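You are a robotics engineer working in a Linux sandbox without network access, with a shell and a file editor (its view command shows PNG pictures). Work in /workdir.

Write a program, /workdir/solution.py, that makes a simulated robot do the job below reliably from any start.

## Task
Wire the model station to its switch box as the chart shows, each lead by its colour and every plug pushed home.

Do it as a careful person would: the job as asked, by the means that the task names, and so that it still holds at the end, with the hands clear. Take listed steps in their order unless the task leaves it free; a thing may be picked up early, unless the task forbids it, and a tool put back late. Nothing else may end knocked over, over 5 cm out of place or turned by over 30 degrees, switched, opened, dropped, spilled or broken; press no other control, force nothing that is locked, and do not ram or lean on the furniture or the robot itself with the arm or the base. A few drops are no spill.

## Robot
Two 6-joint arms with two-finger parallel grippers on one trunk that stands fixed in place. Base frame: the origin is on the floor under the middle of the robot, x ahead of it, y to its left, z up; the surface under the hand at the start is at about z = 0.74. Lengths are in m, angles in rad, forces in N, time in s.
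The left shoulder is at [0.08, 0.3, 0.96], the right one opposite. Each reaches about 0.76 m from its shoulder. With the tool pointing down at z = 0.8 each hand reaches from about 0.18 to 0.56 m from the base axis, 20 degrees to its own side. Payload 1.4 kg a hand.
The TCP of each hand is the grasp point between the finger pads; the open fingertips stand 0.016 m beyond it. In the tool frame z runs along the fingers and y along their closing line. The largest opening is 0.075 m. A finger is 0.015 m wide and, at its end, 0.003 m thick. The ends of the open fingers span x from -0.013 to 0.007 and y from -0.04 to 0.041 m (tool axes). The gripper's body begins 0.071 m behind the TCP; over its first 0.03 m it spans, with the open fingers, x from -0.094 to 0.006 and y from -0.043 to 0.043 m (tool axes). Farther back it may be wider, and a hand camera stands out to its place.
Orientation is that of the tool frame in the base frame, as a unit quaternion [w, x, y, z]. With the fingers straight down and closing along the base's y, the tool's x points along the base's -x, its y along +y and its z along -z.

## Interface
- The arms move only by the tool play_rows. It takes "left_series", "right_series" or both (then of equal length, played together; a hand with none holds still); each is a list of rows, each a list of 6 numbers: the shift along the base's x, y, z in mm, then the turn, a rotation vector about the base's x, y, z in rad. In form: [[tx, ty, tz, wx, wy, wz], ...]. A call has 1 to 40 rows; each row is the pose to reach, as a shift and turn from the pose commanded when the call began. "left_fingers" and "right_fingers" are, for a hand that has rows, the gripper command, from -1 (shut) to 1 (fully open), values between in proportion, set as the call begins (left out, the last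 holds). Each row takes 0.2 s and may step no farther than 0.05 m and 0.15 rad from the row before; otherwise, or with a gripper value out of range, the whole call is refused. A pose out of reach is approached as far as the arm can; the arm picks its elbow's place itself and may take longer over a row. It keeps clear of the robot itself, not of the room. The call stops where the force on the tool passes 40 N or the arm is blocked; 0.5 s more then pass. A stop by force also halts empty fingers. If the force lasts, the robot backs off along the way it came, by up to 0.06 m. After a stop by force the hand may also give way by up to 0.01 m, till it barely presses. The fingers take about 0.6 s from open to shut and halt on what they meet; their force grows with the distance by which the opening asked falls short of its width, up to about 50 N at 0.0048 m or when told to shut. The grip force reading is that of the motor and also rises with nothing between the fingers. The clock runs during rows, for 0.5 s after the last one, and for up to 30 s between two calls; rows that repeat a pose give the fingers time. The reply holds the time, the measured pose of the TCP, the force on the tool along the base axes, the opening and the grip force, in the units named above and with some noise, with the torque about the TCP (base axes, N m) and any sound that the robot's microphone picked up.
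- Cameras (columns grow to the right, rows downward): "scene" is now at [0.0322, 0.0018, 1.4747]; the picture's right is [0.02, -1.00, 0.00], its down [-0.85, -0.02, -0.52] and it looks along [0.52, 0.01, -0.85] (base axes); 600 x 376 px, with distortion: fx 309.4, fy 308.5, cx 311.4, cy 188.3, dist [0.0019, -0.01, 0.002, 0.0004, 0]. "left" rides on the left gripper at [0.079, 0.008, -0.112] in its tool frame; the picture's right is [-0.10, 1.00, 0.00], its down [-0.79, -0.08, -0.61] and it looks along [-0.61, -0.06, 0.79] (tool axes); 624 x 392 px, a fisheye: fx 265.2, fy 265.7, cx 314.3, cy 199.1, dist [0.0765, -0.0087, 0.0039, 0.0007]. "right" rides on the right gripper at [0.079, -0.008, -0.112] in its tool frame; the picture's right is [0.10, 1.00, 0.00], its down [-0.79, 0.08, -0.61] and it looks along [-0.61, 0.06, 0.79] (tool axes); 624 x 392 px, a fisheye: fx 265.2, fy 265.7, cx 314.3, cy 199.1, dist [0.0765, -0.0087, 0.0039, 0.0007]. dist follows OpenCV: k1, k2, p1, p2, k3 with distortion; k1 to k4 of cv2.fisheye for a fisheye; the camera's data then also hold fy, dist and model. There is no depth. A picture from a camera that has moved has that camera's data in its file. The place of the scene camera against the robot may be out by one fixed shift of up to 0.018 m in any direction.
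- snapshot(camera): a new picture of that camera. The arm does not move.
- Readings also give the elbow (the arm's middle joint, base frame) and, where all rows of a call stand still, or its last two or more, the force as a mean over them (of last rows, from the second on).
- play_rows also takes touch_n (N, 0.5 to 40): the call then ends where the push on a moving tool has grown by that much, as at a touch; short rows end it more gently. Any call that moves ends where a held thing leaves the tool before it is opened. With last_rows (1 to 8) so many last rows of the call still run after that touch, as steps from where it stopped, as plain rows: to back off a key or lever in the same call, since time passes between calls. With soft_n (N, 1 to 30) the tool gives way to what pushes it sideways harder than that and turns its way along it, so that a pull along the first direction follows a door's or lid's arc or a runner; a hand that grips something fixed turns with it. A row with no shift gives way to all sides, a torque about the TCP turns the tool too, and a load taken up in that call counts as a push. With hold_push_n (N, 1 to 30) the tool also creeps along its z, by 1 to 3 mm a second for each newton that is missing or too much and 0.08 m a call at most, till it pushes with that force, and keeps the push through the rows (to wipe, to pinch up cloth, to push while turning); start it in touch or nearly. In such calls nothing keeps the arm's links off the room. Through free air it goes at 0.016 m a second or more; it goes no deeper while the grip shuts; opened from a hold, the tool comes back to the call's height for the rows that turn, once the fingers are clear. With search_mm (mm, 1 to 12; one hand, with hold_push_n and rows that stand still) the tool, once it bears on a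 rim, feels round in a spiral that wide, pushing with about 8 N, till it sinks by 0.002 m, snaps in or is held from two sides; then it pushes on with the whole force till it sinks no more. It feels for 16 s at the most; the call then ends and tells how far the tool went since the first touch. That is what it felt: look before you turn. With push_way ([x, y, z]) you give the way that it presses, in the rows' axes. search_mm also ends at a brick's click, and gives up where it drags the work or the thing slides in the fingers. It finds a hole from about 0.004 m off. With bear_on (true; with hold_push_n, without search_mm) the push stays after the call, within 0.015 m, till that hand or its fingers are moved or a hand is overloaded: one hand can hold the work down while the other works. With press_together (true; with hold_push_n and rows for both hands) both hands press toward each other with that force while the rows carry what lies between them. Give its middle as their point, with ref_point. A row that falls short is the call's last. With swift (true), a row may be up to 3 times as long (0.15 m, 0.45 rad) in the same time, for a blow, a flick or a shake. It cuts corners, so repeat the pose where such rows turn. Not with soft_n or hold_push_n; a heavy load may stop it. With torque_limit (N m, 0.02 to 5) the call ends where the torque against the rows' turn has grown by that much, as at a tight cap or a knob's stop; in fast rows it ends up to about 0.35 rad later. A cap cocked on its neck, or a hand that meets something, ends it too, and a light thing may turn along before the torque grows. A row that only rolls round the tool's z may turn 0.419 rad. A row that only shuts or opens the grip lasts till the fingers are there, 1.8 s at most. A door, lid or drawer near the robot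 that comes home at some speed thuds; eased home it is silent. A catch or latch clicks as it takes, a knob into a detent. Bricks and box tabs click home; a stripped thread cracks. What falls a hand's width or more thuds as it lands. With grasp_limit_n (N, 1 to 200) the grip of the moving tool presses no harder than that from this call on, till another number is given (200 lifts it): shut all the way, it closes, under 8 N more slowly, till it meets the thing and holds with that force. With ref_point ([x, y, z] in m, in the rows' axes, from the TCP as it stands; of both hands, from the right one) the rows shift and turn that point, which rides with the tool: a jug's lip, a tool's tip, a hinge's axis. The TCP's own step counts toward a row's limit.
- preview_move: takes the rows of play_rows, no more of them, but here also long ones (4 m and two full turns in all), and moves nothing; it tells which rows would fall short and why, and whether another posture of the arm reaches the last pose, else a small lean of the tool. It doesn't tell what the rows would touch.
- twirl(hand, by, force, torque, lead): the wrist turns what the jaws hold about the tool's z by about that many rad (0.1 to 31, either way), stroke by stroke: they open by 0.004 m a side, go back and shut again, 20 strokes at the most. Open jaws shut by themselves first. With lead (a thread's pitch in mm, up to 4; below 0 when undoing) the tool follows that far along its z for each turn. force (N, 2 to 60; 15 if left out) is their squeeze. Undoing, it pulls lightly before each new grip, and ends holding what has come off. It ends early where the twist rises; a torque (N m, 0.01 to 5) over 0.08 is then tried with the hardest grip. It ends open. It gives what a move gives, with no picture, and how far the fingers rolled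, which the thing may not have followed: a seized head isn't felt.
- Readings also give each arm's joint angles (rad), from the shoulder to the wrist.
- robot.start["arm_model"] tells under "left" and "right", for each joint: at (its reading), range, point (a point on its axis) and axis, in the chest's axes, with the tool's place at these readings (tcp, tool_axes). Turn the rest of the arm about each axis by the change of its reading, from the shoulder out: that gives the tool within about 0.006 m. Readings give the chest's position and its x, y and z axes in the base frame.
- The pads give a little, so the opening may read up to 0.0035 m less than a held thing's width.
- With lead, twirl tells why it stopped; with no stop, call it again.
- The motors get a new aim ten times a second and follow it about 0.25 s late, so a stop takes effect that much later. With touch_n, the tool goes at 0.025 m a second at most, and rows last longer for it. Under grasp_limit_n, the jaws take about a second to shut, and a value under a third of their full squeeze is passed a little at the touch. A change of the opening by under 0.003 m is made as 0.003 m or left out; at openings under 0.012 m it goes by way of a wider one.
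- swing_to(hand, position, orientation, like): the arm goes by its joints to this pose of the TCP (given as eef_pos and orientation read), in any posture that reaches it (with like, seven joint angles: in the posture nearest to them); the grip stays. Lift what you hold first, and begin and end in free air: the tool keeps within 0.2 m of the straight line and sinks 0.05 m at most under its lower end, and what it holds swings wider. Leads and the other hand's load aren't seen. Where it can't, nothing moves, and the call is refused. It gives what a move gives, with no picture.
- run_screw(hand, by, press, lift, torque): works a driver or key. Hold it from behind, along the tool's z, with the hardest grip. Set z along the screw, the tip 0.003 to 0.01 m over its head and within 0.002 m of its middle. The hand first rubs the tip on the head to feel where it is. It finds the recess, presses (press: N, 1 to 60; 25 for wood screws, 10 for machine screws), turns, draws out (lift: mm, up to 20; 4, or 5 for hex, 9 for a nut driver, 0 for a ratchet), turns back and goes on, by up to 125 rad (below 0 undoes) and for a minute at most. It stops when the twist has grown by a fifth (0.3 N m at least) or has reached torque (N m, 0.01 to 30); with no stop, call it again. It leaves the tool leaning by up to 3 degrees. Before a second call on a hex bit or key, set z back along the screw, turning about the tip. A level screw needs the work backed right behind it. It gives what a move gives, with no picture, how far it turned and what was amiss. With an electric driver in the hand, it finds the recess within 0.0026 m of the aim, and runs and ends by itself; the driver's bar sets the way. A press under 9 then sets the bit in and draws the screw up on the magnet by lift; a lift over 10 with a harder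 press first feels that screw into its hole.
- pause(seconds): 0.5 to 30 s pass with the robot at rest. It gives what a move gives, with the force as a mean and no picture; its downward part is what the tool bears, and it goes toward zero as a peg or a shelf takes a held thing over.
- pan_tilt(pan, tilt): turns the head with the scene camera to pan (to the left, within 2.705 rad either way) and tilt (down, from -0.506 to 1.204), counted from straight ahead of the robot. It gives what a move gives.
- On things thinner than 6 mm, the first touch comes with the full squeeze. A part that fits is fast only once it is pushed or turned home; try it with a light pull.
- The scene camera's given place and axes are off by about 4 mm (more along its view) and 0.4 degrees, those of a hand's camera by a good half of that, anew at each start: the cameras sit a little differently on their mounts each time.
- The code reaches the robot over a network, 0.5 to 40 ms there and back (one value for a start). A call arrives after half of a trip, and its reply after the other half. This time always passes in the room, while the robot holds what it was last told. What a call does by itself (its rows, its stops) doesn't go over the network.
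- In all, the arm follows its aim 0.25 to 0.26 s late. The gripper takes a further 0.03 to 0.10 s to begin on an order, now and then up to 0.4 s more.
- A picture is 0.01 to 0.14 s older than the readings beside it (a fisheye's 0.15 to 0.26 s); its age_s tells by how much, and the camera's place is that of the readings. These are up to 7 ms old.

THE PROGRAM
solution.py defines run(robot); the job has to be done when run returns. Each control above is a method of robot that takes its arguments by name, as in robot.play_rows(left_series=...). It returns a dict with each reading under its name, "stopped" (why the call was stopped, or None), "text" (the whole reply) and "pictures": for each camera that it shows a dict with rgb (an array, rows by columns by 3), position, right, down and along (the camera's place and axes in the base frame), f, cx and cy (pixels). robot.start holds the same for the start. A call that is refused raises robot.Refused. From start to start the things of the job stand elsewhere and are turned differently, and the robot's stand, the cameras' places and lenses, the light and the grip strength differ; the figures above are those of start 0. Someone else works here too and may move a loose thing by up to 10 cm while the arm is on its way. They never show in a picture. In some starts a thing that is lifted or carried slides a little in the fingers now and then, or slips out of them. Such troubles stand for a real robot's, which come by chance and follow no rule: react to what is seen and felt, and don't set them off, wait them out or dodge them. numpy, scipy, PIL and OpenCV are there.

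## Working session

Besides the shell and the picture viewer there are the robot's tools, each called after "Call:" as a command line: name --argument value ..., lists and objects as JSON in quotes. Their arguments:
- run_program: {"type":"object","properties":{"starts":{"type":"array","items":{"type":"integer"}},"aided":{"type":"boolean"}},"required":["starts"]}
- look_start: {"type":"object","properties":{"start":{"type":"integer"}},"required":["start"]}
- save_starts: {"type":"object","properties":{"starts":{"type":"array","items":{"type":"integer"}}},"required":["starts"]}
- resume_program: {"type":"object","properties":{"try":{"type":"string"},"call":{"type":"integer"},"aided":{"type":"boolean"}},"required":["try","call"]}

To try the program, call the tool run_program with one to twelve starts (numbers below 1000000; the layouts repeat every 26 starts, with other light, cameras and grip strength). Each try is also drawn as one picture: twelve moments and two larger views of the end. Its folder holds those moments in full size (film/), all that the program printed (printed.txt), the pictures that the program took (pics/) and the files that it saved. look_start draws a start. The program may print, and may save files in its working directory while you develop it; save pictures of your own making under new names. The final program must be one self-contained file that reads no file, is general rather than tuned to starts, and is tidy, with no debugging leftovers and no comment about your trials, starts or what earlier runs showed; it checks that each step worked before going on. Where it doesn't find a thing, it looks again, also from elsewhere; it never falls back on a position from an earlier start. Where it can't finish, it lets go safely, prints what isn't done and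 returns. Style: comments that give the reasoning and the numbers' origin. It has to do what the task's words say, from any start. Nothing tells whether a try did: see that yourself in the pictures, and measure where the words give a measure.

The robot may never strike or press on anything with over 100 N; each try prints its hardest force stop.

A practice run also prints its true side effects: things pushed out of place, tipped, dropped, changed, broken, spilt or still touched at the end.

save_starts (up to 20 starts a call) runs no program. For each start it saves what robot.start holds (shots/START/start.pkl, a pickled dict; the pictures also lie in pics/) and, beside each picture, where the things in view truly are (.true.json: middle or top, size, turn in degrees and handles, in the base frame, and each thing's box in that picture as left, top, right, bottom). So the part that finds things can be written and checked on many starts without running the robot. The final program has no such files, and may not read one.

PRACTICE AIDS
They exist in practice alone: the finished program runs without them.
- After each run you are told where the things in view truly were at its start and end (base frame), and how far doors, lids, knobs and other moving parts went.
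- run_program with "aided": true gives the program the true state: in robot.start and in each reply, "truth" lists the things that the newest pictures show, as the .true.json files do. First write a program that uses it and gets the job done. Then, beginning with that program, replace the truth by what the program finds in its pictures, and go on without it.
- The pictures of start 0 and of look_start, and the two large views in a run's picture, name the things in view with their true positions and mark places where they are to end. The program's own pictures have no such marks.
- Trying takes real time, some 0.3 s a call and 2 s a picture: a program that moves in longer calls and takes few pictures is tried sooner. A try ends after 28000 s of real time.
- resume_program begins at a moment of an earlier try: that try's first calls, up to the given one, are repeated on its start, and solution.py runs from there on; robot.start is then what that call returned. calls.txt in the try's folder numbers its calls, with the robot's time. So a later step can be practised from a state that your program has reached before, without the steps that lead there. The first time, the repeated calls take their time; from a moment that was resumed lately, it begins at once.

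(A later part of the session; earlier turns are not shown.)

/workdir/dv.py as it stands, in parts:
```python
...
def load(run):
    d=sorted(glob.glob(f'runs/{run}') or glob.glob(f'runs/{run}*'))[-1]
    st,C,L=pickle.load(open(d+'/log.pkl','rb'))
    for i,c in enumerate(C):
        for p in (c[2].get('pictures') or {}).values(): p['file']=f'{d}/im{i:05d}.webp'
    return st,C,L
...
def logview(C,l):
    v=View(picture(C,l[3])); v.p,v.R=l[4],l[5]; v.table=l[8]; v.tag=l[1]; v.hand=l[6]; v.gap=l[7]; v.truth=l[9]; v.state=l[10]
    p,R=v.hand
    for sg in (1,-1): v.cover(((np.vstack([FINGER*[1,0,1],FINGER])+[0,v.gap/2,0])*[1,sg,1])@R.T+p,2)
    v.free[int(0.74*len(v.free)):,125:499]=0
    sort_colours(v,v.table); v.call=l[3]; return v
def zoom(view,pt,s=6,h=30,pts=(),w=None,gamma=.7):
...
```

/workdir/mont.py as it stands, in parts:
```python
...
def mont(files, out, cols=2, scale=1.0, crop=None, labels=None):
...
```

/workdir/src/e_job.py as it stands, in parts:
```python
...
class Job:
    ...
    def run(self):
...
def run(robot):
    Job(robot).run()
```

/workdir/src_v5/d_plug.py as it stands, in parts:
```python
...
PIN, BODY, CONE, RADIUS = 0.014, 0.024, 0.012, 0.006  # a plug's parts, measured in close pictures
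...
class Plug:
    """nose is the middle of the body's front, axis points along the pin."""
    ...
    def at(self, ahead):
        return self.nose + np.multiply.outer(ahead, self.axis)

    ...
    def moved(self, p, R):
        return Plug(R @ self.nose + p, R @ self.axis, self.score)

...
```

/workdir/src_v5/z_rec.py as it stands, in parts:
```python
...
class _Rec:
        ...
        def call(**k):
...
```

```bash
cd /workdir && cat src/d_plug.py src/y_dev.py src/z_rec.py build.sh
```

```text
# ---------------------------------------------------------------- plugs

PIN, BODY, CONE, RADIUS = 0.014, 0.024, 0.012, 0.006  # a plug's parts, measured in close pictures
LYING = TABLE + RADIUS
# Points of a plug's outline: place along the axis, radius, degrees round the rim (0 is the front's middle).
RIMS = np.array([(s, RADIUS, a) for a in (90, -90) for s in np.linspace(-BODY, 0, 6)]
                + [(0, RADIUS, a) for a in (-65, -45, -28, -10, 10, 28, 45, 65)]
                + [(-BODY, RADIUS, a) for a in (115, -115, 135, -135, 152, -152)]
                + [(-BODY - f * CONE, 0.0044 - 0.0018 * f, a) for f in (0.35, 0.6, 0.85) for a in (90, -90)])
SIDES = np.repeat(np.eye(4, dtype=bool), [6, 6, 8, 12], 1)  # which of them are the two flanks, the nose and the tail
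NEUTRAL = 0.3  # the contrast counted for a hidden point, which speaks neither for a pose nor against it
# Colours are logarithms of the shares of the table's colour, which cancels the camera's cast. Light that comes off
# the beige table, as in shadows, shifts the second of these two coordinates only.
CHROMA = np.array([[0.56, -0.795, 0.235], [0.297, 0.094, -0.391]])
# Each lead's hue in that plane and half the way to its nearest neighbour's (degrees).
HUES = {"purple": (-12, 22), "red": (26, 20), "orange": (68, 22), "yellow": (112, 22), "green": (176, 32),
        "blue": (254, 38)}


def table_colour(view, rig):
    """The bare table's colour: the commonest one on the top around the box."""
    points = rig.box.world(lattice(np.array([-0.14, -0.45, 0]), np.array([0, 0.006, 0]), np.array([0.006, 0, 0]), 150, 55))
    seen = view.sample(view.rgb, points)[view.sees(points)]
    seen = seen[(seen[:, 0] > 0.6 * np.percentile(seen[:, 0], 80)) & (seen[:, 2] < 0.9 * seen[:, 0])] if len(seen) else seen
    return np.median(seen, 0) if len(seen) > 100 else None


def sort_colours(view, table):
    """Gives a picture a map for each lead: how much each pixel looks like it, from 0 to 1."""
    view.shares = ((cv2.GaussianBlur(view.rgb, (0, 0), 0.6) + 3) / (table + 3)).astype(np.float32)
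    logs = np.log(view.shares)
    pink, warm = np.moveaxis(logs @ CHROMA.T.astype(np.float32), -1, 0)
    dark = np.maximum(-logs.max(-1), 0)
    # Without colour is all from white and black, at -0.08, to the bare table, which grows warmer the darker it is.
    shade = 0.11 * dark
    warmer = warm - np.clip(warm, -0.08, shade)
    # Leads have a strength of 0.4 or more, and a third of that where a pixel is half table.
    vivid = np.clip((np.hypot(pink, warmer) - 0.04) / 0.18, 0, 1)
    hue = np.arctan2((warm + warmer) / 2, pink)
    view.maps = {colour: vivid * np.clip((width - np.degrees(np.abs(wrap(hue - np.float32(rad(own)))))) / 10 + 0.5, 0, 1)
                 for colour, (own, width) in HUES.items()}
    # A black plug is 0.2 colder than a shadow that is as dark. Closing fills in its highlight.
    black = (np.clip((cv2.GaussianBlur(shade - warm, (0, 0), 0.6) - 0.05) / 0.1, 0, 1) * np.clip(dark / 0.25 - 1, 0, 1)
             * np.clip(2 - 4 * cv2.GaussianBlur(vivid, (0, 0), 1), 0, 1))
    view.maps["black"] = cv2.morphologyEx(black, cv2.MORPH_CLOSE, np.ones((5, 5)))
    view.clutter = np.clip(np.maximum(vivid, view.maps["black"]) / 0.25 - 1.6, 0, 1)


class Plug:
    """nose is the middle of the body's front, axis points along the pin."""

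    def __init__(self, nose, axis, score=0.0):
        self.nose, self.axis, self.score = np.array(nose, float), unit(axis), score
        self.crowding, self.seen, self.plans = {}, -1, {}

    @property
    def yaw(self):
        return np.arctan2(self.axis[1], self.axis[0])

    @property
    def pitch(self):
        return np.arcsin(self.axis[2])

    def at(self, ahead):
        return self.nose + np.multiply.outer(ahead, self.axis)

    @property
    def middle(self):
        return self.at(-BODY / 2)

    def reversed(self):
        return Plug(self.at(-BODY), -self.axis)

    def moved(self, p, R):
        return Plug(R @ self.nose + p, R @ self.axis, self.score)

    def seen_from(self, p, R):
        return Plug(R.T @ (self.nose - p), R.T @ self.axis, self.score)


def lying(middle, yaw):
    """A plug flat on the table."""
    return Plug(np.r_[middle[:2], LYING] + heading(yaw) * BODY / 2, heading(yaw))


def outline(view, noses, axes):
    """Points on the outlines of plugs as a camera sees them, the outward directions there, and which show."""
    rays = unit(noses - axes * BODY / 2 - view.p)
    cos = (rays * axes).sum(-1)[:, None]
    side = unit(np.cross(axes, rays))
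    ahead = unit(axes - cos * rays)
    cos, sin = np.abs(cos), np.sqrt(1 - cos ** 2)
    along, radius, angle = RIMS[:, 0], RIMS[:, 1], rad(RIMS[:, 2])
    across, forward = radius * np.sin(angle), radius * np.cos(angle) * cos
    points = (noses[:, None] + along[:, None] * axes[:, None] + across[:, None] * side[:, None]
              + forward[..., None] * ahead[:, None])
    square = np.abs(np.cos(angle)) < 0.01
    out = unit((np.where(square, 1, cos + 0.15) * np.sin(angle))[..., None] * side[:, None]
               + np.cos(angle)[:, None] * ahead[:, None])
    # The cone hides the middle of the rear rim, unless the rim hides the cone.
    behind = (-BODY - along) * sin - forward
    shows = np.where(along < -BODY, behind > RADIUS * cos * 0.9,
                     (along > -BODY) | square | (np.abs(across) > 0.0042) | (RADIUS * cos > 0.6 * CONE * sin))
    return points, out, shows


def rest_height(pitch):
    """Of the middle of a plug that its springy cord tips over its rim, or farther onto its pin or tail."""
    cos, sin = np.cos(pitch), np.abs(np.sin(pitch))
    return np.maximum(RADIUS * cos + BODY / 2 * sin, 0.002 * cos + (BODY / 2 + PIN) * sin)


def contrasts(view, colour, noses, axes, blur, swell=0.0):
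    """For points on each pose's outline: how much more of the colour lies just inside than just outside, whether the
    plug itself lets the point show, and how much of another lead lies there, whose edge it might be."""
    points, out, shows = outline(view, noses, axes)
    step = np.minimum(blur * np.linalg.norm(noses - view.p, axis=1) / view.f[0], 0.7 * RADIUS)[:, None, None]
    pixels = view.project([points + (swell - step) * out, points + (swell + step) * out])
    share = view.pick(view.maps[colour], pixels)
    return (np.where(view.pick(view.free, pixels).all(0), share[0] - share[1], NEUTRAL), shows,
            np.maximum(view.pick(view.clutter, pixels) - 2 * share, 0).max(0))


def filling(view, colour, noses, axes):
    """How much of each pose's body has the colour."""
    side = unit(np.cross(axes, noses - view.p))
    along, across = (x.reshape(-1, 1) for x in np.meshgrid(np.linspace(-0.02, -0.004, 4), [-0.0035, 0, 0.0035]))
    return view.sample(view.maps[colour], noses[:, None] + along * axes[:, None] + across * side[:, None]).mean(1)


def outline_scores(view, colour, noses, axes, blur, swell, shows):
    contrast, showing, covered = contrasts(view, colour, noses, axes, blur, swell)
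    counts = (showing if shows is None else shows) * (1 - covered)
    return 0.75 * ((contrast - NEUTRAL) * counts).mean(1) + 0.25 * filling(view, colour, noses, axes)


def plug_score(view, colour, nose, axis):
    """From 0 to 1. A cord fits some sides of the outline, but does not fill it; a large thing has no outline."""
    (contrast,), (shows,), _ = contrasts(view, colour, nose[None], axis[None], 2)
    sides = [contrast[side & shows].mean() for side in SIDES if (side & shows).any()]
    return float(np.mean(sides) * (0.3 + 0.7 * filling(view, colour, nose[None], axis[None])[0]))


def fit_plug(views, colour, guess, search, trust=None):
    """Fits a plug's pose to pictures by sampling poses and closing in on the best ones.

    search and trust are spreads about the guess: along, sideways, up (m), yaw, pitch (rad). The first is where to
    look; the second what is known beforehand, which settles what one picture cannot show, such as the distance.
    """
    random = np.random.default_rng(0)
    # Colour bleeds over an edge by up to a pixel. A sixth unknown takes that up, lest the plug seem nearer or longer.
    search = np.r_[search, 0.0002]
    trust = search * 4 if trust is None else np.r_[trust, 0.0008]
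    frame = rotm(-guess.yaw * UP)

    def poses(x):
        pitch = guess.pitch + x[:, 4]
        axes = heading(guess.yaw + x[:, 3], pitch)
        rise = rest_height(pitch) - rest_height(guess.pitch)
        return guess.middle + x[:, :3] @ frame + rise[:, None] * UP + axes * BODY / 2, axes

    mean, spread, shows = np.zeros(6), np.diag(search ** 2), {}
    for blur, count in ((4, 1500), (3, 600), (2.5, 400), (2, 300)) + ((1.4, 300),) * 5:
        x = np.vstack([mean, mean + random.standard_normal((count, 6)) @ np.linalg.cholesky(spread + 1e-14 * np.eye(6)).T])
        if blur < 2 and not shows:
            shows = {view: outline(view, *poses(x[:1]))[2].repeat(count + 1, 0) for view in views}
        scores = sum(outline_scores(view, colour, *poses(x), blur, x[:, 5:, None], shows.get(view)) for view in views)
        best = x[np.argsort(0.01 * ((x / trust) ** 2).sum(1) - scores)[:24]]
        mean, spread = best.mean(0), 2 * np.cov(best.T) + 0.02 * np.diag(np.diag(spread))
    nose, axis = poses(mean[None])
    return Plug(nose[0], axis[0], np.mean([plug_score(view, colour, nose[0], axis[0]) for view in views]))


def tail_evidence(view, colour, plug):
    """Colour behind a plug, where its cone must be, less colour where its bare pin must be."""
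    share, beyond = view.maps[colour], np.linspace(0.004, 0.016, 7)
    return float(view.sample(share, plug.at(-BODY - beyond)).mean() - view.sample(share, plug.at(beyond)).mean())


def fit_either_way(view, colour, guess, search, trust=None, bias=0.0):
    """Fits a plug as guessed and turned end for end, which wins only if it is better by bias."""
    both = [fit_plug([view], colour, way, search, trust) for way in (guess, guess.reversed())]
    merits = [plug.score + 0.3 * tail_evidence(view, colour, plug) for plug in both]
    return both[int(merits[1] > merits[0] + bias)]


def spot_plugs(view, colour, points, useful):
    """The plugs of a colour that lie on the useful part of a level lattice of points."""
    cell, half = points[0, 1, 0] - points[0, 0, 0], 14
    share = view.sample(view.maps[colour], points)
    share[~view.sees(points)] = 0.4 if colour == "black" else 0
    x, y = np.meshgrid(*[np.arange(-half, half + 1) * cell] * 2)
    yaws = rad(np.arange(0, 180, 15))
    fits = []
    for yaw in yaws:
        along, across = np.abs(x * np.cos(yaw) + y * np.sin(yaw)), np.abs(y * np.cos(yaw) - x * np.sin(yaw))
        body = (along < BODY / 2) & (across < RADIUS - 0.001)
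        flanks = (along < BODY / 2 + 0.004) & (across > RADIUS + 0.002) & (across < RADIUS + 0.007)
        ends = (along > BODY / 2 + 0.006) & (along < BODY / 2 + 0.012) & (across < RADIUS + 0.002)
        kernel = body / body.sum() - 0.7 * flanks / flanks.sum() - 0.3 * ends / ends.sum()
        fits.append(cv2.filter2D(share, -1, kernel.astype(np.float32)))
    best = np.max(fits, 0) * useful
    peaks = np.argwhere((best > 0.33) & (best == cv2.dilate(best.astype(np.float64), np.ones((7, 7)))))
    plugs = []
    for j, i in sorted(peaks, key=lambda peak: -best[tuple(peak)])[:5]:
        guess = lying(points[j, i], yaws[np.argmax([fit[j, i] for fit in fits])])
        plug = fit_either_way(view, colour, guess, (0.003, 0.002, 1e-4, 0.15, 1e-3))
        if colour == "black":  # much else is black, but is larger or has no cord
            ring = plug.middle + 0.026 * heading(rad(np.arange(0, 360, 10)))
            plug.score -= (2 * max(view.sample(view.maps[colour] * view.free, ring).mean() - 0.06, 0)
                           + 0.5 * max(1 - view.sample((1 - view.clutter) * view.free, ring).mean() - 0.3, 0)
                           + max(0.3 - tail_evidence(view, colour, plug), 0))
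        plugs.append(plug)
    return [plug for plug in plugs if plug.score > 0.4]


def find_nose(view, plug, reach):
    """Moves a held plug across its axis until its front rim fits the picture of that hand's camera.

    The fingers hide or shade the rest of it. Every lead is dark in at least one colour channel, the background is not.
    """
    cell = 0.00025
    top = unit(view.p - plug.nose - plug.axis * ((view.p - plug.nose) @ plug.axis))
    side = np.cross(top, plug.axis)
    half, n = int(RADIUS / cell) + 10, int(reach / cell)
    corner = plug.nose - (half + n) * cell * (side + top)
    points = lattice(corner, cell * side, cell * top, 2 * (half + n) + 1, 2 * (half + n) + 1)
    pale = np.log(view.sample(view.shares.min(-1), points) + 0.3)
    x, y = np.meshgrid(*[np.arange(-half, half + 1) * cell] * 2)
    beyond = (np.hypot(x, y) - RADIUS) / 0.0009
    # The finger on the camera's side hides the rim from about 50 degrees on.
    kernel = beyond * np.exp(-beyond ** 2) * (np.abs(np.arctan2(x, y)) < rad(52))
    kernel = np.where(kernel > 0, kernel / kernel[kernel > 0].sum(), -kernel / kernel[kernel < 0].sum())
    fit = cv2.matchTemplate(pale, kernel.astype(np.float32), cv2.TM_CCORR)
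    _, score, _, (a, b) = cv2.minMaxLoc(fit[:, n - 5:n + 6])  # the fingers keep it centred to about a millimetre
    return Plug(plug.nose + cell * ((a - 5) * side + (b - n) * top), plug.axis, score)


LOG = []
def TRACE(arm, q):
    LOG.append(("move", arm.side, q.copy(), arm.q.copy(), len(arm.robot.calls) - 1))
    r = arm.reply
    if r["stopped"] or "out of reach" in r["text"]:
        print("STOP", len(arm.robot.calls), [l for l in r["text"].split("\n") if "stopped" in l or "reach" in l])
def SEEN(job, arm, v):
    v.call = len(job.robot.calls) - 1
    LOG.append(("view", "", arm.side, v.call, v.p, v.R, arm.pose(), arm.gap, job.tints[arm], job.robot.last.get("truth"), job.rig.state, v.tracked, getattr(v, "fit", None)))
def HELD(job, arm, v, colour, held, tag):
    LOG.append(("held", tag, colour, v.call, held.nose.copy(), held.axis.copy()))
def NOTE(*a):
    def f(x):
        if isinstance(x, (float, np.floating)): return "%.4g" % x
        if isinstance(x, (list, tuple)): return "(" + " ".join(f(y) for y in x) + ")"
        if isinstance(x, np.ndarray): return "[" + " ".join(("%.4f" if np.abs(x).max() < 1.001 else "%.1f") % y for y in x) + "]"
        return str(x)
    print(len(_REC[0].calls), *[f(x) for x in a], flush=True)
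def _truth(job, colour):
    return [(np.array(t["centre"]), t["tilt"]) for t in job.robot.last.get("truth") or [] if colour + " plug" in t["name"]] or ""
Job.truth = _truth
_REC = []


import pickle as _pk, traceback as _tb
np.set_printoptions(precision=4, suppress=True, linewidth=200)
CAP = 2400
class _Cap(BaseException): pass
class _Rec:
    def __init__(s, robot):
        s.robot, s.calls, s.start, s.Refused, s.n, s.last = robot, [], robot.start, robot.Refused, 0, robot.start
    def __getattr__(s, name):
        def call(**k):
            r = getattr(s.robot, name)(**k)
            d = dict(r)
            if d.get("pictures"):
                for c, p in d["pictures"].items():
                    cv2.imwrite(f"im{len(s.calls):05d}.webp", np.asarray(p["rgb"], np.uint8)[..., ::-1], [cv2.IMWRITE_WEBP_QUALITY, 101])
                d["pictures"] = {c: {**p, "rgb": None} for c, p in d["pictures"].items()}
            s.calls.append((name, k, d))
            if name == 'snapshot': s.last = r
            if (r.get("time_s") or 0) > CAP: raise _Cap()
            return r
        return call
_run = run
def run(robot):
    rec = _Rec(robot); _REC.append(rec)
    import sys, io
    out, sys.stdout = sys.stdout, open("dev.txt", "w")
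    try:
        _run(rec)
    except _Cap:
        print("!CAP")
    except Exception:
        print(_tb.format_exc()); raise
    finally:
        sys.stdout.close(); sys.stdout = out
        print("".join(l for l in open("dev.txt") if l.startswith("!"))[-120:])
        _pk.dump((dict(robot.start), rec.calls, globals().get("LOG")), open("log.pkl", "wb"))
#!/bin/bash
# usage: build.sh [extra files]
cat src/a_geom.py src/b_arm.py src/c_rig.py src/d_plug.py "$@" > solution.py
python -m py_compile solution.py
```

```bash
cd /workdir && ls runs | tail -30; cat part.sh; cat dv.py; cat t45.py; ./part.sh 020_start60 500 680 "spot" 200
```

```text
018_start16
018_start17
018_start19
018_start2
018_start21
018_start3
018_start44
018_start57
019_start26
019_start28
019_start29
019_start30
019_start34
019_start40
019_start42
019_start44
019_start45
019_start47
020_start27
020_start31
020_start32
020_start33
020_start35
020_start37
020_start38
020_start54
020_start60
020_start68
020_start71
020_start73
#!/bin/bash
awk -v a=$2 -v b=$3 '{n=$1; sub(/^!/,"",n); if ($1=="STOP") n=$2; if (n+0>=a && n+0<=b) print}' runs/$1/dev.txt | grep -vE "${4:- spot | options }" | sed -E 's/([0-9]\.[0-9]{3})[0-9]*/\1/g' | cut -c1-${5:-200}
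import pickle,time,sys,json,glob
from mont import *
for f in ('a_geom','b_arm','c_rig','d_plug'): exec(open(f'src/{f}.py').read())
exec(open('devlib.py').read())
np.set_printoptions(precision=4,suppress=True,linewidth=200)
def load(run):
    d=sorted(glob.glob(f'runs/{run}') or glob.glob(f'runs/{run}*'))[-1]
    st,C,L=pickle.load(open(d+'/log.pkl','rb'))
    for i,c in enumerate(C):
        for p in (c[2].get('pictures') or {}).values(): p['file']=f'{d}/im{i:05d}.webp'
    return st,C,L
def picture(C,i):
    (c,p),=C[i][2]['pictures'].items()
    return {**p,'rgb':cv2.imread(p['file'])[...,::-1] if p['rgb'] is None else cv2.imdecode(p['rgb'],1)}
def logview(C,l):
    v=View(picture(C,l[3])); v.p,v.R=l[4],l[5]; v.table=l[8]; v.tag=l[1]; v.hand=l[6]; v.gap=l[7]; v.truth=l[9]; v.state=l[10]
    p,R=v.hand
    for sg in (1,-1): v.cover(((np.vstack([FINGER*[1,0,1],FINGER])+[0,v.gap/2,0])*[1,sg,1])@R.T+p,2)
    v.free[int(0.74*len(v.free)):,125:499]=0
    sort_colours(v,v.table); v.call=l[3]; return v
def zoom(view,pt,s=6,h=30,pts=(),w=None,gamma=.7):
    w=w or h
    c=np.round(view.project(pt)).astype(int)-[w,h]
    im=cv2.copyMakeBorder((255*(view.rgb[...,::-1]/255)**gamma).astype(np.uint8),400,400,400,400,0)
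    c=np.clip(c,-390,[600,380])
    im=cv2.resize(im[c[1]+400:c[1]+400+2*h,c[0]+400:c[0]+400+2*w],None,fx=s,fy=s,interpolation=cv2.INTER_CUBIC)
    for e in pts: cv2.circle(im,tuple(np.round((view.project(e)-c+.5)*s-.5).astype(int)),2,(0,255,255),-1)
    return im[::-1,::-1].copy() if view.fisheye else im

COLOURS=['red','yellow','green','blue','orange','black','purple']
def colour_map(v,c): return v.maps[c]
def false(v):
    pal={'red':(255,0,0),'yellow':(255,255,0),'green':(0,200,0),'blue':(0,60,255),'orange':(255,128,0),'purple':(200,0,255),'black':(0,0,0)}
    out=np.full(v.rgb.shape,200.,np.float32)
    for c,p in pal.items(): out+=v.maps[c][...,None]*(np.array(p)-out)
    return out
def job_at(run,call=1e9):
    st,C,L=load(run)
    g=globals(); exec(open('src/e_job.py').read(),g); g.setdefault('NOTE',lambda *a:None)
    class R_: start=st
    j=g['Job'](R_); j.rig=Rig(j.arms); j.rig.state=[l for l in L if l[0]=='view' and l[3]<=call][-1][10]
    return j,C,L
from dv import *
st,C,L=load(sys.argv[1])
ims=[];labs=[]
for a in sys.argv[2:]:
    i=int(a)
    while not C[i][2].get('pictures'): i-=1
    p=picture(C,i); im=(255*(p['rgb'][...,::-1]/255)**.8).astype(np.uint8)
    im=im[::-1,::-1] if p.get('model')=='fisheye' else im
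    ims.append(cv2.resize(im,(624,392))); labs.append(i)
mont(ims,'v/a.png',2 if len(ims)<7 else 3,1 if len(ims)<7 else .8,labels=labs)
500 down [-0.124 -0.294 0.098] [-1.5 1.4 2.3]
502 held [-0.010 0.000 0.020] [-0.816 0.000 0.576] 0.010
518 touch [-7.3 16.1 -5.6] [-9.1 -0.6 -0.4]
519 nose [-0.010 0.000 0.020] [-0.012 -0.001 0.032] 0.183 True (([0.400 0.089 0.792] 88) ([0.309 0.076 0.758] 90))
531 poke [0.000 0.000] [-0.419 0.348 0.253] [0.6 1.9 -1.7] [0.6 1.9 -1.7] 0.943 [-6.9 0.3 0.8]
541 poke [-0.500 -1.000] [-0.9 -0.8 -1.6] [0.4 0.2 -1.6] [0.4 0.2 -1.6] 0.943 [-7.1 0.1 3.7]
551 poke [-0.5 1.5] [-0.9 -0.4 2.1] [0.684 0.860 0.308] [0.684 0.860 0.308] 0.943 [-6.5 -0.9 0.8]
561 poke [1.000 -1.000] [-1.2 1.4 -0.9] [0.5 1.4 -1.7] [0.5 1.4 -1.7] 0.943 [-11.8 4.9 0.9]
571 poke [-1.5 0.5] [-0.636 -0.710 0.631] [0.740 -0.118 -0.875] [0.740 -0.118 -0.875] 0.943 [-6.2 -0.3 1.2]
581 poke [1.5 1.5] [-0.4 2.0 1.2] [0.4 2.3 1.2] [0.4 2.3 1.2] 0.943 [-6.8 1.4 0.0]
591 poke [0.5 -2.5] [-1.1 1.2 -2.3] [0.6 0.9 -3.5] [0.6 0.9 -3.5] 0.943 [-5.2 0.4 -1.9]
601 poke [-2.0 0.0] [-0.9 -1.5 -0.4] [0.6 -0.5 -1.4] [0.6 -0.5 -1.4] 0.943 [-7.6 1.0 0.4]
611 poke [0.5 3.0] [-1.0 1.3 3.0] [0.4 1.2 1.5] [0.4 1.2 1.5] 0.943 [-7.0 1.6 -0.1]
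621 poke [-0.5 -3.0] [-0.4 -0.8 -3.3] [0.4 0.2 -4.1] [0.4 0.2 -4.1] 0.943 [-7.2 1.4 -0.4]
!623 red1: the pin does not find the hole
623 bed (red 1) ([0.355 0.164 0.746] -30) 0.845
638 options ((red -0.3))
638 grip (red 1) red left body 0.008 [35.0 0.0 0.0] True [0.363 0.163 0.746] 16 (0 0 2 2 0 0) 
640 hover [0.363 0.164 0.746] [0.957 0.288 -0.000] 0.971
642 plug [0.363 0.164 0.745] [17.1 5.1] -1.2 0.967 (([0.368 0.160 0.746] 90) ([0.309 0.076 0.758] 90))
649 down [0.736 0.090 0.849] [-0.4 0.2 5.7]
651 held [-0.010 -0.000 0.020] [-0.818 -0.000 0.574] 0.010
664 touch [1.3 15.5 -0.9] [-6.9 1.2 1.0]
665 nose [-0.010 -0.000 0.020] [-0.010 -0.000 0.019] 0.269 True (([0.400 0.087 0.798] 90) ([0.309 0.076 0.758] 90))
678 poke [0.000 0.000] [-0.840 -0.209 -0.440] [4.2 0.4 0.3] [7.8 0.7 -0.1] 0.875 [-7.2 0.4 -1.3]
679 push 11 21 [9.6 1.2 -0.2] [-12.2 1.0 -0.7]  
680 push 14 21 [9.9 1.3 -0.3] [-15.4 0.8 -0.1]  
```

```bash
cd /workdir && cat src/c_rig.py
```

```text
# ---------------------------------------------------------------- station and switch box

CELL = 0.0006  # m a pixel in straightened faces: about what a hand's camera resolves when close


class Unit:
    """The station or the box. pose is x, y and yaw of the foot of its front's middle; local x leads into it."""

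    def __init__(self, pitch, socket_z, width, height, depth):
        self.pitch, self.socket_z = pitch, socket_z
        self.width, self.height, self.depth = width, height, depth
        self.pose = np.zeros(3)

    def world(self, local, pose=None):
        x, y, yaw = self.pose if pose is None else pose
        return np.asarray(local, float) @ rotm(yaw * UP).T + [x, y, TABLE]

    def local(self, points):
        return (np.asarray(points, float) - [*self.pose[:2], TABLE]) @ rotm(self.pose[2] * UP)

    def socket(self, k):
        """Socket k, counted from the left and from 0."""
        return self.world([0, (3 - k) * self.pitch, self.socket_z])

    def distance(self, points):
        """Of points from the unit's block."""
        half = np.array([self.depth, self.width, self.height]) / 2
        return np.linalg.norm(np.maximum(np.abs(self.local(points) - half * [1, 0, 1]) - half, 0), axis=-1)


class Face:
    """A unit's front or top as a straightened picture, with marks that can be found again."""

    RIM = 50   # cells around the face
    HALF = 15  # a mark is a patch of 19 mm, enough for a socket's ring

    def __init__(self, owner, top=False):
        self.owner = owner
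        rim = self.RIM * CELL
        self.across = np.array([0, -CELL, 0])
        if top:
            self.normal, self.down, tall = UP, np.array([-CELL, 0, 0]), owner.depth
            self.origin = np.array([owner.depth + rim, owner.width / 2 + rim, owner.height])
        else:
            self.normal, self.down, tall = np.array([-1.0, 0, 0]), -CELL * UP, owner.height
            self.origin = np.array([0, owner.width / 2 + rim, owner.height + rim])
        self.points = lattice(self.origin, self.across, self.down,
                              int(owner.width / CELL) + 2 * self.RIM, int(tall / CELL) + 2 * self.RIM)
        self.texture, self.marks = None, []
        self.total, self.weights = 0.0, 1e-9

    def cell(self, local):
        return tuple(int(round((local - self.origin) @ way / CELL ** 2)) for way in (self.across, self.down))

    def sketch(self, labels):
        """Draws a front from its measures: 14.6 mm gold rings, on the station in 59 by 40 mm white labels."""
        owner = self.owner
        y, z = self.points[..., 1], self.points[..., 2]
        dy, dz = (y / owner.pitch + 0.5) % 1 * owner.pitch - owner.pitch / 2, z - owner.socket_z
        beyond = np.abs(y) > 3.5 * owner.pitch
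        layers = [(np.minimum(owner.width / 2 - np.abs(y), z), (0.15, 0.15) if labels else (0.85, 0.85))]
        if labels:
            layers += [(np.minimum(0.0295 - np.abs(dy), 0.0198 - np.abs(dz - 0.0047)) - beyond, (1, 1)),
                       (np.minimum(0.026 - np.abs(dy), 0.005 - np.abs(dz - 0.0175)) - beyond, (0.65, 0.65))]
        layers += [(0.0073 - np.hypot(dy, dz) - beyond, (0.8, 0.25)),
                   (0.0022 - np.hypot(dy, dz) - beyond, (0.15, 0.15))]
        image = np.full(y.shape + (2,), (0.9, 0.75))  # the table's tone
        for depth, tone in layers:
            image += np.clip(depth / CELL + 0.5, 0, 1)[..., None] * (tone - image)
        self.texture = cv2.GaussianBlur(image.astype(np.float32), (0, 0), 1.5)
        self.marks = [self.cell([0, k * owner.pitch, owner.socket_z]) for k in range(-3, 4)]
        if labels:
            self.marks += [self.cell([0, (k + 0.5) * owner.pitch, owner.socket_z - 0.013]) for k in range(-4, 4)]

    def gather(self, view):
        """Adds a tracked picture to the face's mean picture; near and square views count most."""
        points = self.owner.world(self.points)
        rays = self.owner.local(view.p) - self.points
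        weight = view.sees(points) * (np.maximum(rays @ self.normal, 0) / (rays ** 2).sum(-1) ** 1.25) ** 3
        weight = cv2.GaussianBlur(cv2.erode(weight, np.ones((15, 15))), (0, 0), 3)[..., None]
        self.total, self.weights = self.total + weight * view.sample(view.tone, points), self.weights + weight

    def learn(self, marks):
        """Adds marks in the lettering, so that the face can be tracked when plugs hide its rings."""
        self.texture = (self.total / self.weights).astype(np.float32)
        self.marks = self.marks + [self.cell(mark) for mark in marks]

    def matches(self, view, reach):
        """Looks for each mark within reach (m) of where it should be: (unit, place on it, pixel)."""
        if not self.marks:
            return []
        h, r = self.HALF, int(reach / CELL)
        cols, rows = np.array(self.marks).T
        places = self.points[rows, cols]
        facing = unit(self.owner.local(view.p) - places) @ self.normal > 0.22
        found = []
        for i, j, place, ok in zip(cols, rows, places, facing & view.sees(self.owner.world(places))):
            if not ok:
                continue
            corner = place - (h + r) * (self.across + self.down)
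            side = 2 * (h + r) + 1
            patch = view.sample(view.tone, self.owner.world(lattice(corner, self.across, self.down, side, side)))
            fit = cv2.matchTemplate(patch, self.texture[j - h:j + h + 1, i - h:i + h + 1], cv2.TM_CCOEFF_NORMED)
            _, score, _, (a, b) = cv2.minMaxLoc(fit)
            if score > 0.78 and 0 < a < 2 * r and 0 < b < 2 * r:
                seen = (place + (a - r + vertex(fit[b, a - 1:a + 2])) * self.across
                        + (b - r + vertex(fit[b - 1:b + 2, a])) * self.down)
                found.append((self.owner, place, view.project(self.owner.world(seen))))
        return found

    def slide(self, view, pose, sideways, upward):
        """Slides the whole face in its plane over a picture: the best likeness and its shift."""
        k = 4
        cut = np.s_[self.RIM:-self.RIM + 12:k, self.RIM - 12:-self.RIM + 12:k]
        model = np.ascontiguousarray(cv2.GaussianBlur(self.texture, (0, 0), 2.5)[cut])
        nx, ny = int(sideways / CELL / k), int(upward / CELL / k)
        corner = self.points[cut][0, 0] - k * (nx * self.across + ny * self.down)
        points = lattice(corner, k * self.across, k * self.down, model.shape[1] + 2 * nx, model.shape[0] + 2 * ny)
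        fit = cv2.matchTemplate(view.sample(view.tone, self.owner.world(points, pose)), model, cv2.TM_CCOEFF_NORMED)
        _, score, _, (a, b) = cv2.minMaxLoc(fit)
        return score, k * ((a - nx) * self.across + (b - ny) * self.down)


class Rig:
    """Station and box, which are screwed down and so also serve to calibrate the arms.

    One Kalman filter holds their poses and both arms' errors; every picture that shows them improves it.
    """

    GAP = 0.105  # from the box's front to the station's, as built; refined by the filter
    # What the model of an arm leaves unexplained in one picture (m, rad).
    UNEXPLAINED = np.array([0.0007] * 3 + [0.0025] * 3)

    def __init__(self, arms):
        self.arms = arms
        self.station = Unit(pitch=0.062, socket_z=0.0575, width=0.454, height=0.085, depth=0.13)
        self.box = Unit(pitch=0.042, socket_z=0.018, width=0.316, height=0.0334, depth=0.0445)
        self.front, self.box_front, self.box_top = Face(self.station), Face(self.box), Face(self.box, top=True)
        self.front.sketch(labels=True)
        self.box_front.sketch(labels=False)
        # The scene camera places both to 15 mm and 1 degree, and much better against each other.
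        both, each = np.diag([0.015, 0.015, 0.02]) ** 2, np.diag([0.002, 0.002, 0.005]) ** 2
        self.information = np.diag(np.r_[np.ones(6), Arm.SPREAD, Arm.SPREAD] ** -2.0)
        self.information[:6, :6] = np.linalg.inv(np.block([[both + each, both], [both, both + each]]))
        self.state = np.r_[np.zeros(6), Arm.MEAN, Arm.MEAN]

    @property
    def state(self):
        return np.r_[self.station.pose, self.box.pose, self.arms[0].errors, self.arms[1].errors]

    @state.setter
    def state(self, x):
        self.station.pose, self.box.pose, self.arms[0].errors, self.arms[1].errors = np.split(x.copy(), [3, 6, 24])

    def distance(self, points):
        """Of points from the station, the models on its top, the chart behind it, the box, and the lugs of both."""
        local = self.station.local(points)
        blocks = [((0.0, 0.13), 0.227, 0.085), ((0.012, 0.13), 0.22, 0.17), ((0.13, 0.25), 0.24, 0.4),
                  ((-self.GAP, -0.06), 0.158, 0.034), ((-0.093, -0.072), 0.18, 0.005), ((0.054, 0.105), 0.25, 0.005)]
        return np.min([np.linalg.norm(np.maximum(np.maximum([x0, -half, -1] - local, local - [x1, half, top]), 0), axis=-1)
                       for (x0, x1), half, top in blocks], 0)

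    def hides(self, view, points):
        """Whether the rig covers points near the table or stands between them and a camera."""
        rays = view.p - points
        rays = rays / rays[..., 2:]
        return np.any([self.distance(points + rays * height) < 0.002 for height in (0, 0.026, 0.075, 0.15)], 0)

    def locate(self, view):
        """The station's pose in a scene picture, coarse to fine, and how well it fits."""
        best, pose = -1.0, np.array([0.52, 0.0, 0.0])
        for depth, turn, count, sideways in ((0.20, 0.4, (41, 11), 0.3), (0.008, 0.05, (9, 11), 0.015)):
            start = pose
            for dx in np.linspace(-depth, depth, count[0]):
                for yaw in np.linspace(-turn, turn, count[1]):
                    trial = start + [dx, 0, yaw]
                    score, shift = self.front.slide(view, trial, sideways, 0)
                    if score > best:
                        best, pose = score, np.r_[self.station.world(shift, trial)[:2], trial[2]]
        return pose, best

    def set(self, pose):
        self.station.pose = pose.copy()
        self.box.pose = np.r_[self.station.world([-self.GAP, 0, 0])[:2], pose[2]]

    def lock(self, arm, view):
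        """First contact of an uncalibrated camera, which may be 6 degrees and 2 cm off, with the rig."""
        middle = self.station.socket(3)
        ray = unit(middle - view.p)

        def aim(sideways, upward):
            score, shift = self.front.slide(view, self.station.pose, sideways, upward)
            seen = unit(self.station.world(self.station.local(middle) + shift) - view.p)
            view.R = rotm(np.cross(seen, ray)) @ view.R
            return score, view.p, view.R

        _, p, R = aim(0, 0.06)
        guesses = []
        for nearer in np.linspace(-0.024, 0.024, 7):
            for roll in rad(np.linspace(-6, 6, 9)):
                view.p, view.R = p + nearer * ray, rotm(ray * roll) @ R
                aim(0.05, 0.012)
                guesses.append(aim(0.01, 0.005))
        for _, view.p, view.R in sorted(guesses, key=lambda guess: -guess[0])[:8]:
            # The labels repeat, but 17 of the 22 sketched marks fit only if both rows are matched the right way.
            if self.track(arm, view, (0.012, 0.006, 0.003), least=17):
                return True
        return False

    def track(self, arm, view, reaches=(0.007, 0.003), least=7, learn=True):
        """Corrects the camera's pose and the filter by the marks in a picture. False if too few fit.

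        An arm that presses on something bends, so the filter must not learn from such a picture.
        """
        before, rest = self.state, arm.rest
        for reach in reaches:
            found = [m for face in (self.front, self.box_front, self.box_top) for m in face.matches(view, reach)]
            if len(found) < 7:
                break
            information, misses = self.adjust(arm, view, found, before)
        else:
            view.fit = (int((misses < 1.2).sum()), len(found), float(np.median(misses)))  # DEV
            if (misses < 1.2).sum() >= max(least, 0.6 * len(found)):
                if learn:
                    self.information = information
                else:
                    self.state = before
                    arm.pin(view)
                return True
        self.state, arm.rest = before, rest
        arm.place(view)
        return False

    def adjust(self, arm, view, found, before):
        """Gauss-Newton on the filter's state and this picture's own six unknowns, deaf to wrong matches."""
        n = len(before)
        prior = np.zeros((n + 6, n + 6))
        prior[:n, :n], prior[n:, n:] = self.information, np.diag(self.UNEXPLAINED ** -2)
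        pixels = np.array([m[2] for m in found])
        first = 6 + 18 * self.arms.index(arm)
        change = np.zeros(n + 6)
        for scale in (30, 8, 3, 1.5, 0.8, 0.6, 0.6, None):
            self.state = before + change[:n]
            arm.rest = (np.zeros(3), np.eye(3))
            arm.place(view)
            view.p, view.R = view.p + change[n:n + 3], rotm(change[n + 3:]) @ view.R
            arm.pin(view)
            points = np.array([owner.world(place) for owner, place, _ in found])
            at = view.project(points)
            misses = np.linalg.norm(pixels - at, axis=1)
            if scale is None:
                break
            slope = np.stack([(view.project(points + 1e-5 * e) - at) / 1e-5 for e in np.eye(3)], -1)
            H = np.zeros((len(found), 2, n + 6))
            H[..., n:] = np.concatenate([-slope, np.cross(slope, (points - view.p)[:, None])], -1)
            H[..., first:first + 18] = H[..., n:] @ arm.sensitivity(view)
            for row, point, gradient, (owner, _, _) in zip(H, points, slope, found):
                k = 0 if owner is self.station else 3
                row[:, k:k + 2] = gradient[:, :2]
                row[:, k + 2] = gradient @ np.cross(UP, point - owner.world([0, 0, 0]))
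            # Marks match to about 0.4 pixels.
            weights = np.repeat(1 / (1 + (misses / scale) ** 2), 2) / 0.4 ** 2
            H = H.reshape(-1, n + 6)
            total = prior + H.T * weights @ H
            change += np.linalg.solve(total, H.T * weights @ (pixels - at).ravel() - prior @ change)
        return total[:n, :n] - total[:n, n:] @ np.linalg.solve(total[n:, n:], total[n:, :n]), misses

    def gather(self, view):
        self.front.gather(view)
        self.box_top.gather(view)

    def learn(self):
        station, box = self.station, self.box
        self.front.learn([[0, k * station.pitch + dy, station.socket_z + 0.0145]
                                 for k in range(-3, 4) for dy in (-0.016, 0.016)])
        self.box_top.learn([[0.0145, k * box.pitch, box.height] for k in range(-3, 4)]
                           + [[0.036, dy, box.height] for dy in (-0.03, -0.01, 0.01, 0.03)])
```

```bash
cd /workdir && cat > t81.py <<'E'
# held pictures with overlay: RUN call...
from dv import *
ims=[];labs=[]
for a in sys.argv[1:]:
    run,*calls=a.split(':')
    st,C,L=load(run)
    for c in calls:
        H=[l for l in L if l[0]=='held' and l[3]<=int(c)][-1]
        l=[l for l in L if l[0]=='view' and l[3]==H[3]][0]
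        v=logview(C,l)
        p,R=v.hand
        pl=Plug(H[4],H[5]).moved(p,R)
        ims.append(zoom(v,pl.nose,4,45,[pl.nose,pl.at(PIN)],60)); labs.append(f"{run[-2:]} {H[3]} {H[1]}")
mont(ims,'v/a.png',3,1,labels=labs)
E
python t81.py 020_start60:519:531:665:678 020_start27:490:500; ./part.sh 020_start27 440 860 "spot|options|push|hover" 160 | grep -E "touch|nose|grip|held|!|plug"; ./part.sh 020_start60 480 520 "spot|options|push|hover" 200
```

```text
451 grip (red 0) red left body 0.008 [35.0 0.0 0.0] True [0.287 0.241 0.746] -60 (0 0 1 1 0 0) 
455 plug [0.286 0.241 0.744] [-60.5 4.5] -2.652 0.874 (([0.289 0.244 0.746] 90) ([0.323 0.265 0.746] 90))
464 held [-0.009 0.000 0.021] [-0.815 0.000 0.578] 0.010
480 touch [-0.0 -13.8 -1.3] [-5.9 -1.0 0.7]
481 nose [-0.009 0.000 0.021] [-0.006 0.000 0.026] 0.067 True (([0.395 0.112 0.758] 89) ([0.337 0.257 0.746] 90))
!585 red0: the pin does not find the hole
600 grip (red 0) red left body 0.008 [35.0 0.0 0.0] True [0.358 0.209 0.746] 10 (0 0 0 0 0 0) 
604 plug [0.355 0.209 0.746] [10.6 5.0] -0.821 0.931 (([0.361 0.213 0.746] 90) ([0.337 0.259 0.746] 90))
613 held [-0.009 0.000 0.021] [-0.817 0.000 0.576] 0.010
627 touch [1.4 -14.3 0.0] [-7.5 2.0 1.6]
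628 nose [-0.009 0.000 0.021] [-0.009 0.000 0.020] 0.061 True (([0.395 0.110 0.759] 90) ([0.339 0.257 0.746] 90))
650 grip (red 1) red left body 0.008 [35.0 0.0 0.0] True [0.337 0.253 0.746] 46 (0 0 0 0 0 0) 
654 plug [0.335 0.253 0.745] [46.7 4.9] -1.743 0.926 (([0.409 0.126 0.758] 91) ([0.339 0.257 0.746] 90))
663 held [-0.009 0.000 0.022] [-0.815 0.000 0.578] 0.010
679 touch [1.1 16.5 -1.1] [-7.4 0.9 0.2]
680 nose [-0.009 0.000 0.022] [-0.009 0.000 0.020] 0.179 True (([0.409 0.126 0.758] 90) ([0.500 0.140 0.798] 90))
702 grip (yellow 0) yellow left body 0.008 [35.0 0.0 0.0] True [0.400 0.249 0.746] -76 (0 0 1 1 0 0) 
706 plug [0.399 0.248 0.744] [-76.1 5.2] -3.033 0.867 (([0.403 0.253 0.746] 90) ([0.445 0.260 0.746] 90))
715 held [-0.008 0.000 0.022] [-0.818 0.000 0.574] 0.010
733 touch [-0.0 16.4 -1.3] [-8.5 0.7 0.4]
734 nose [-0.008 0.000 0.022] [-0.006 0.000 0.027] 0.082 True (([0.395 0.100 0.758] 90) ([0.430 0.253 0.746] 90))
!838 yellow0: the pin does not find the hole
854 grip (yellow 0) yellow right body 0.008 [35.0 0.0 0.0] True [0.353 -0.000 0.746] -29 (0 0 1 1 0 0) hoist
859 plug [0.354 -0.001 0.744] [-29.9 4.5] -1.977 0.945 (([0.362 0.003 0.746] 90) ([0.406 0.216 0.746] 90))
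480 poke [0.000 0.000] [-0.206 0.353 0.284] [4.6 0.6 0.2] [8.6 1.1 0.1] 0.626 [-9.4 -0.7 0.5]
485 eased [13.5 -0.7 -0.3] 0.011 : snap 1.7
489 grip (red 1) red left body 0.008 [35.0 0.0 -40.0] True [0.250 -0.051 0.745] -36 (0 0 1 1 0 0) 
493 plug [0.250 -0.050 0.746] [-36.1 -0.3] 0.501 0.898 (([0.253 -0.055 0.746] 90) ([0.309 0.076 0.758] 90))
500 down [-0.124 -0.294 0.098] [-1.5 1.4 2.3]
502 held [-0.010 0.000 0.020] [-0.816 0.000 0.576] 0.010
518 touch [-7.3 16.1 -5.6] [-9.1 -0.6 -0.4]
519 nose [-0.010 0.000 0.020] [-0.012 -0.001 0.032] 0.183 True (([0.400 0.089 0.792] 88) ([0.309 0.076 0.758] 90))
```

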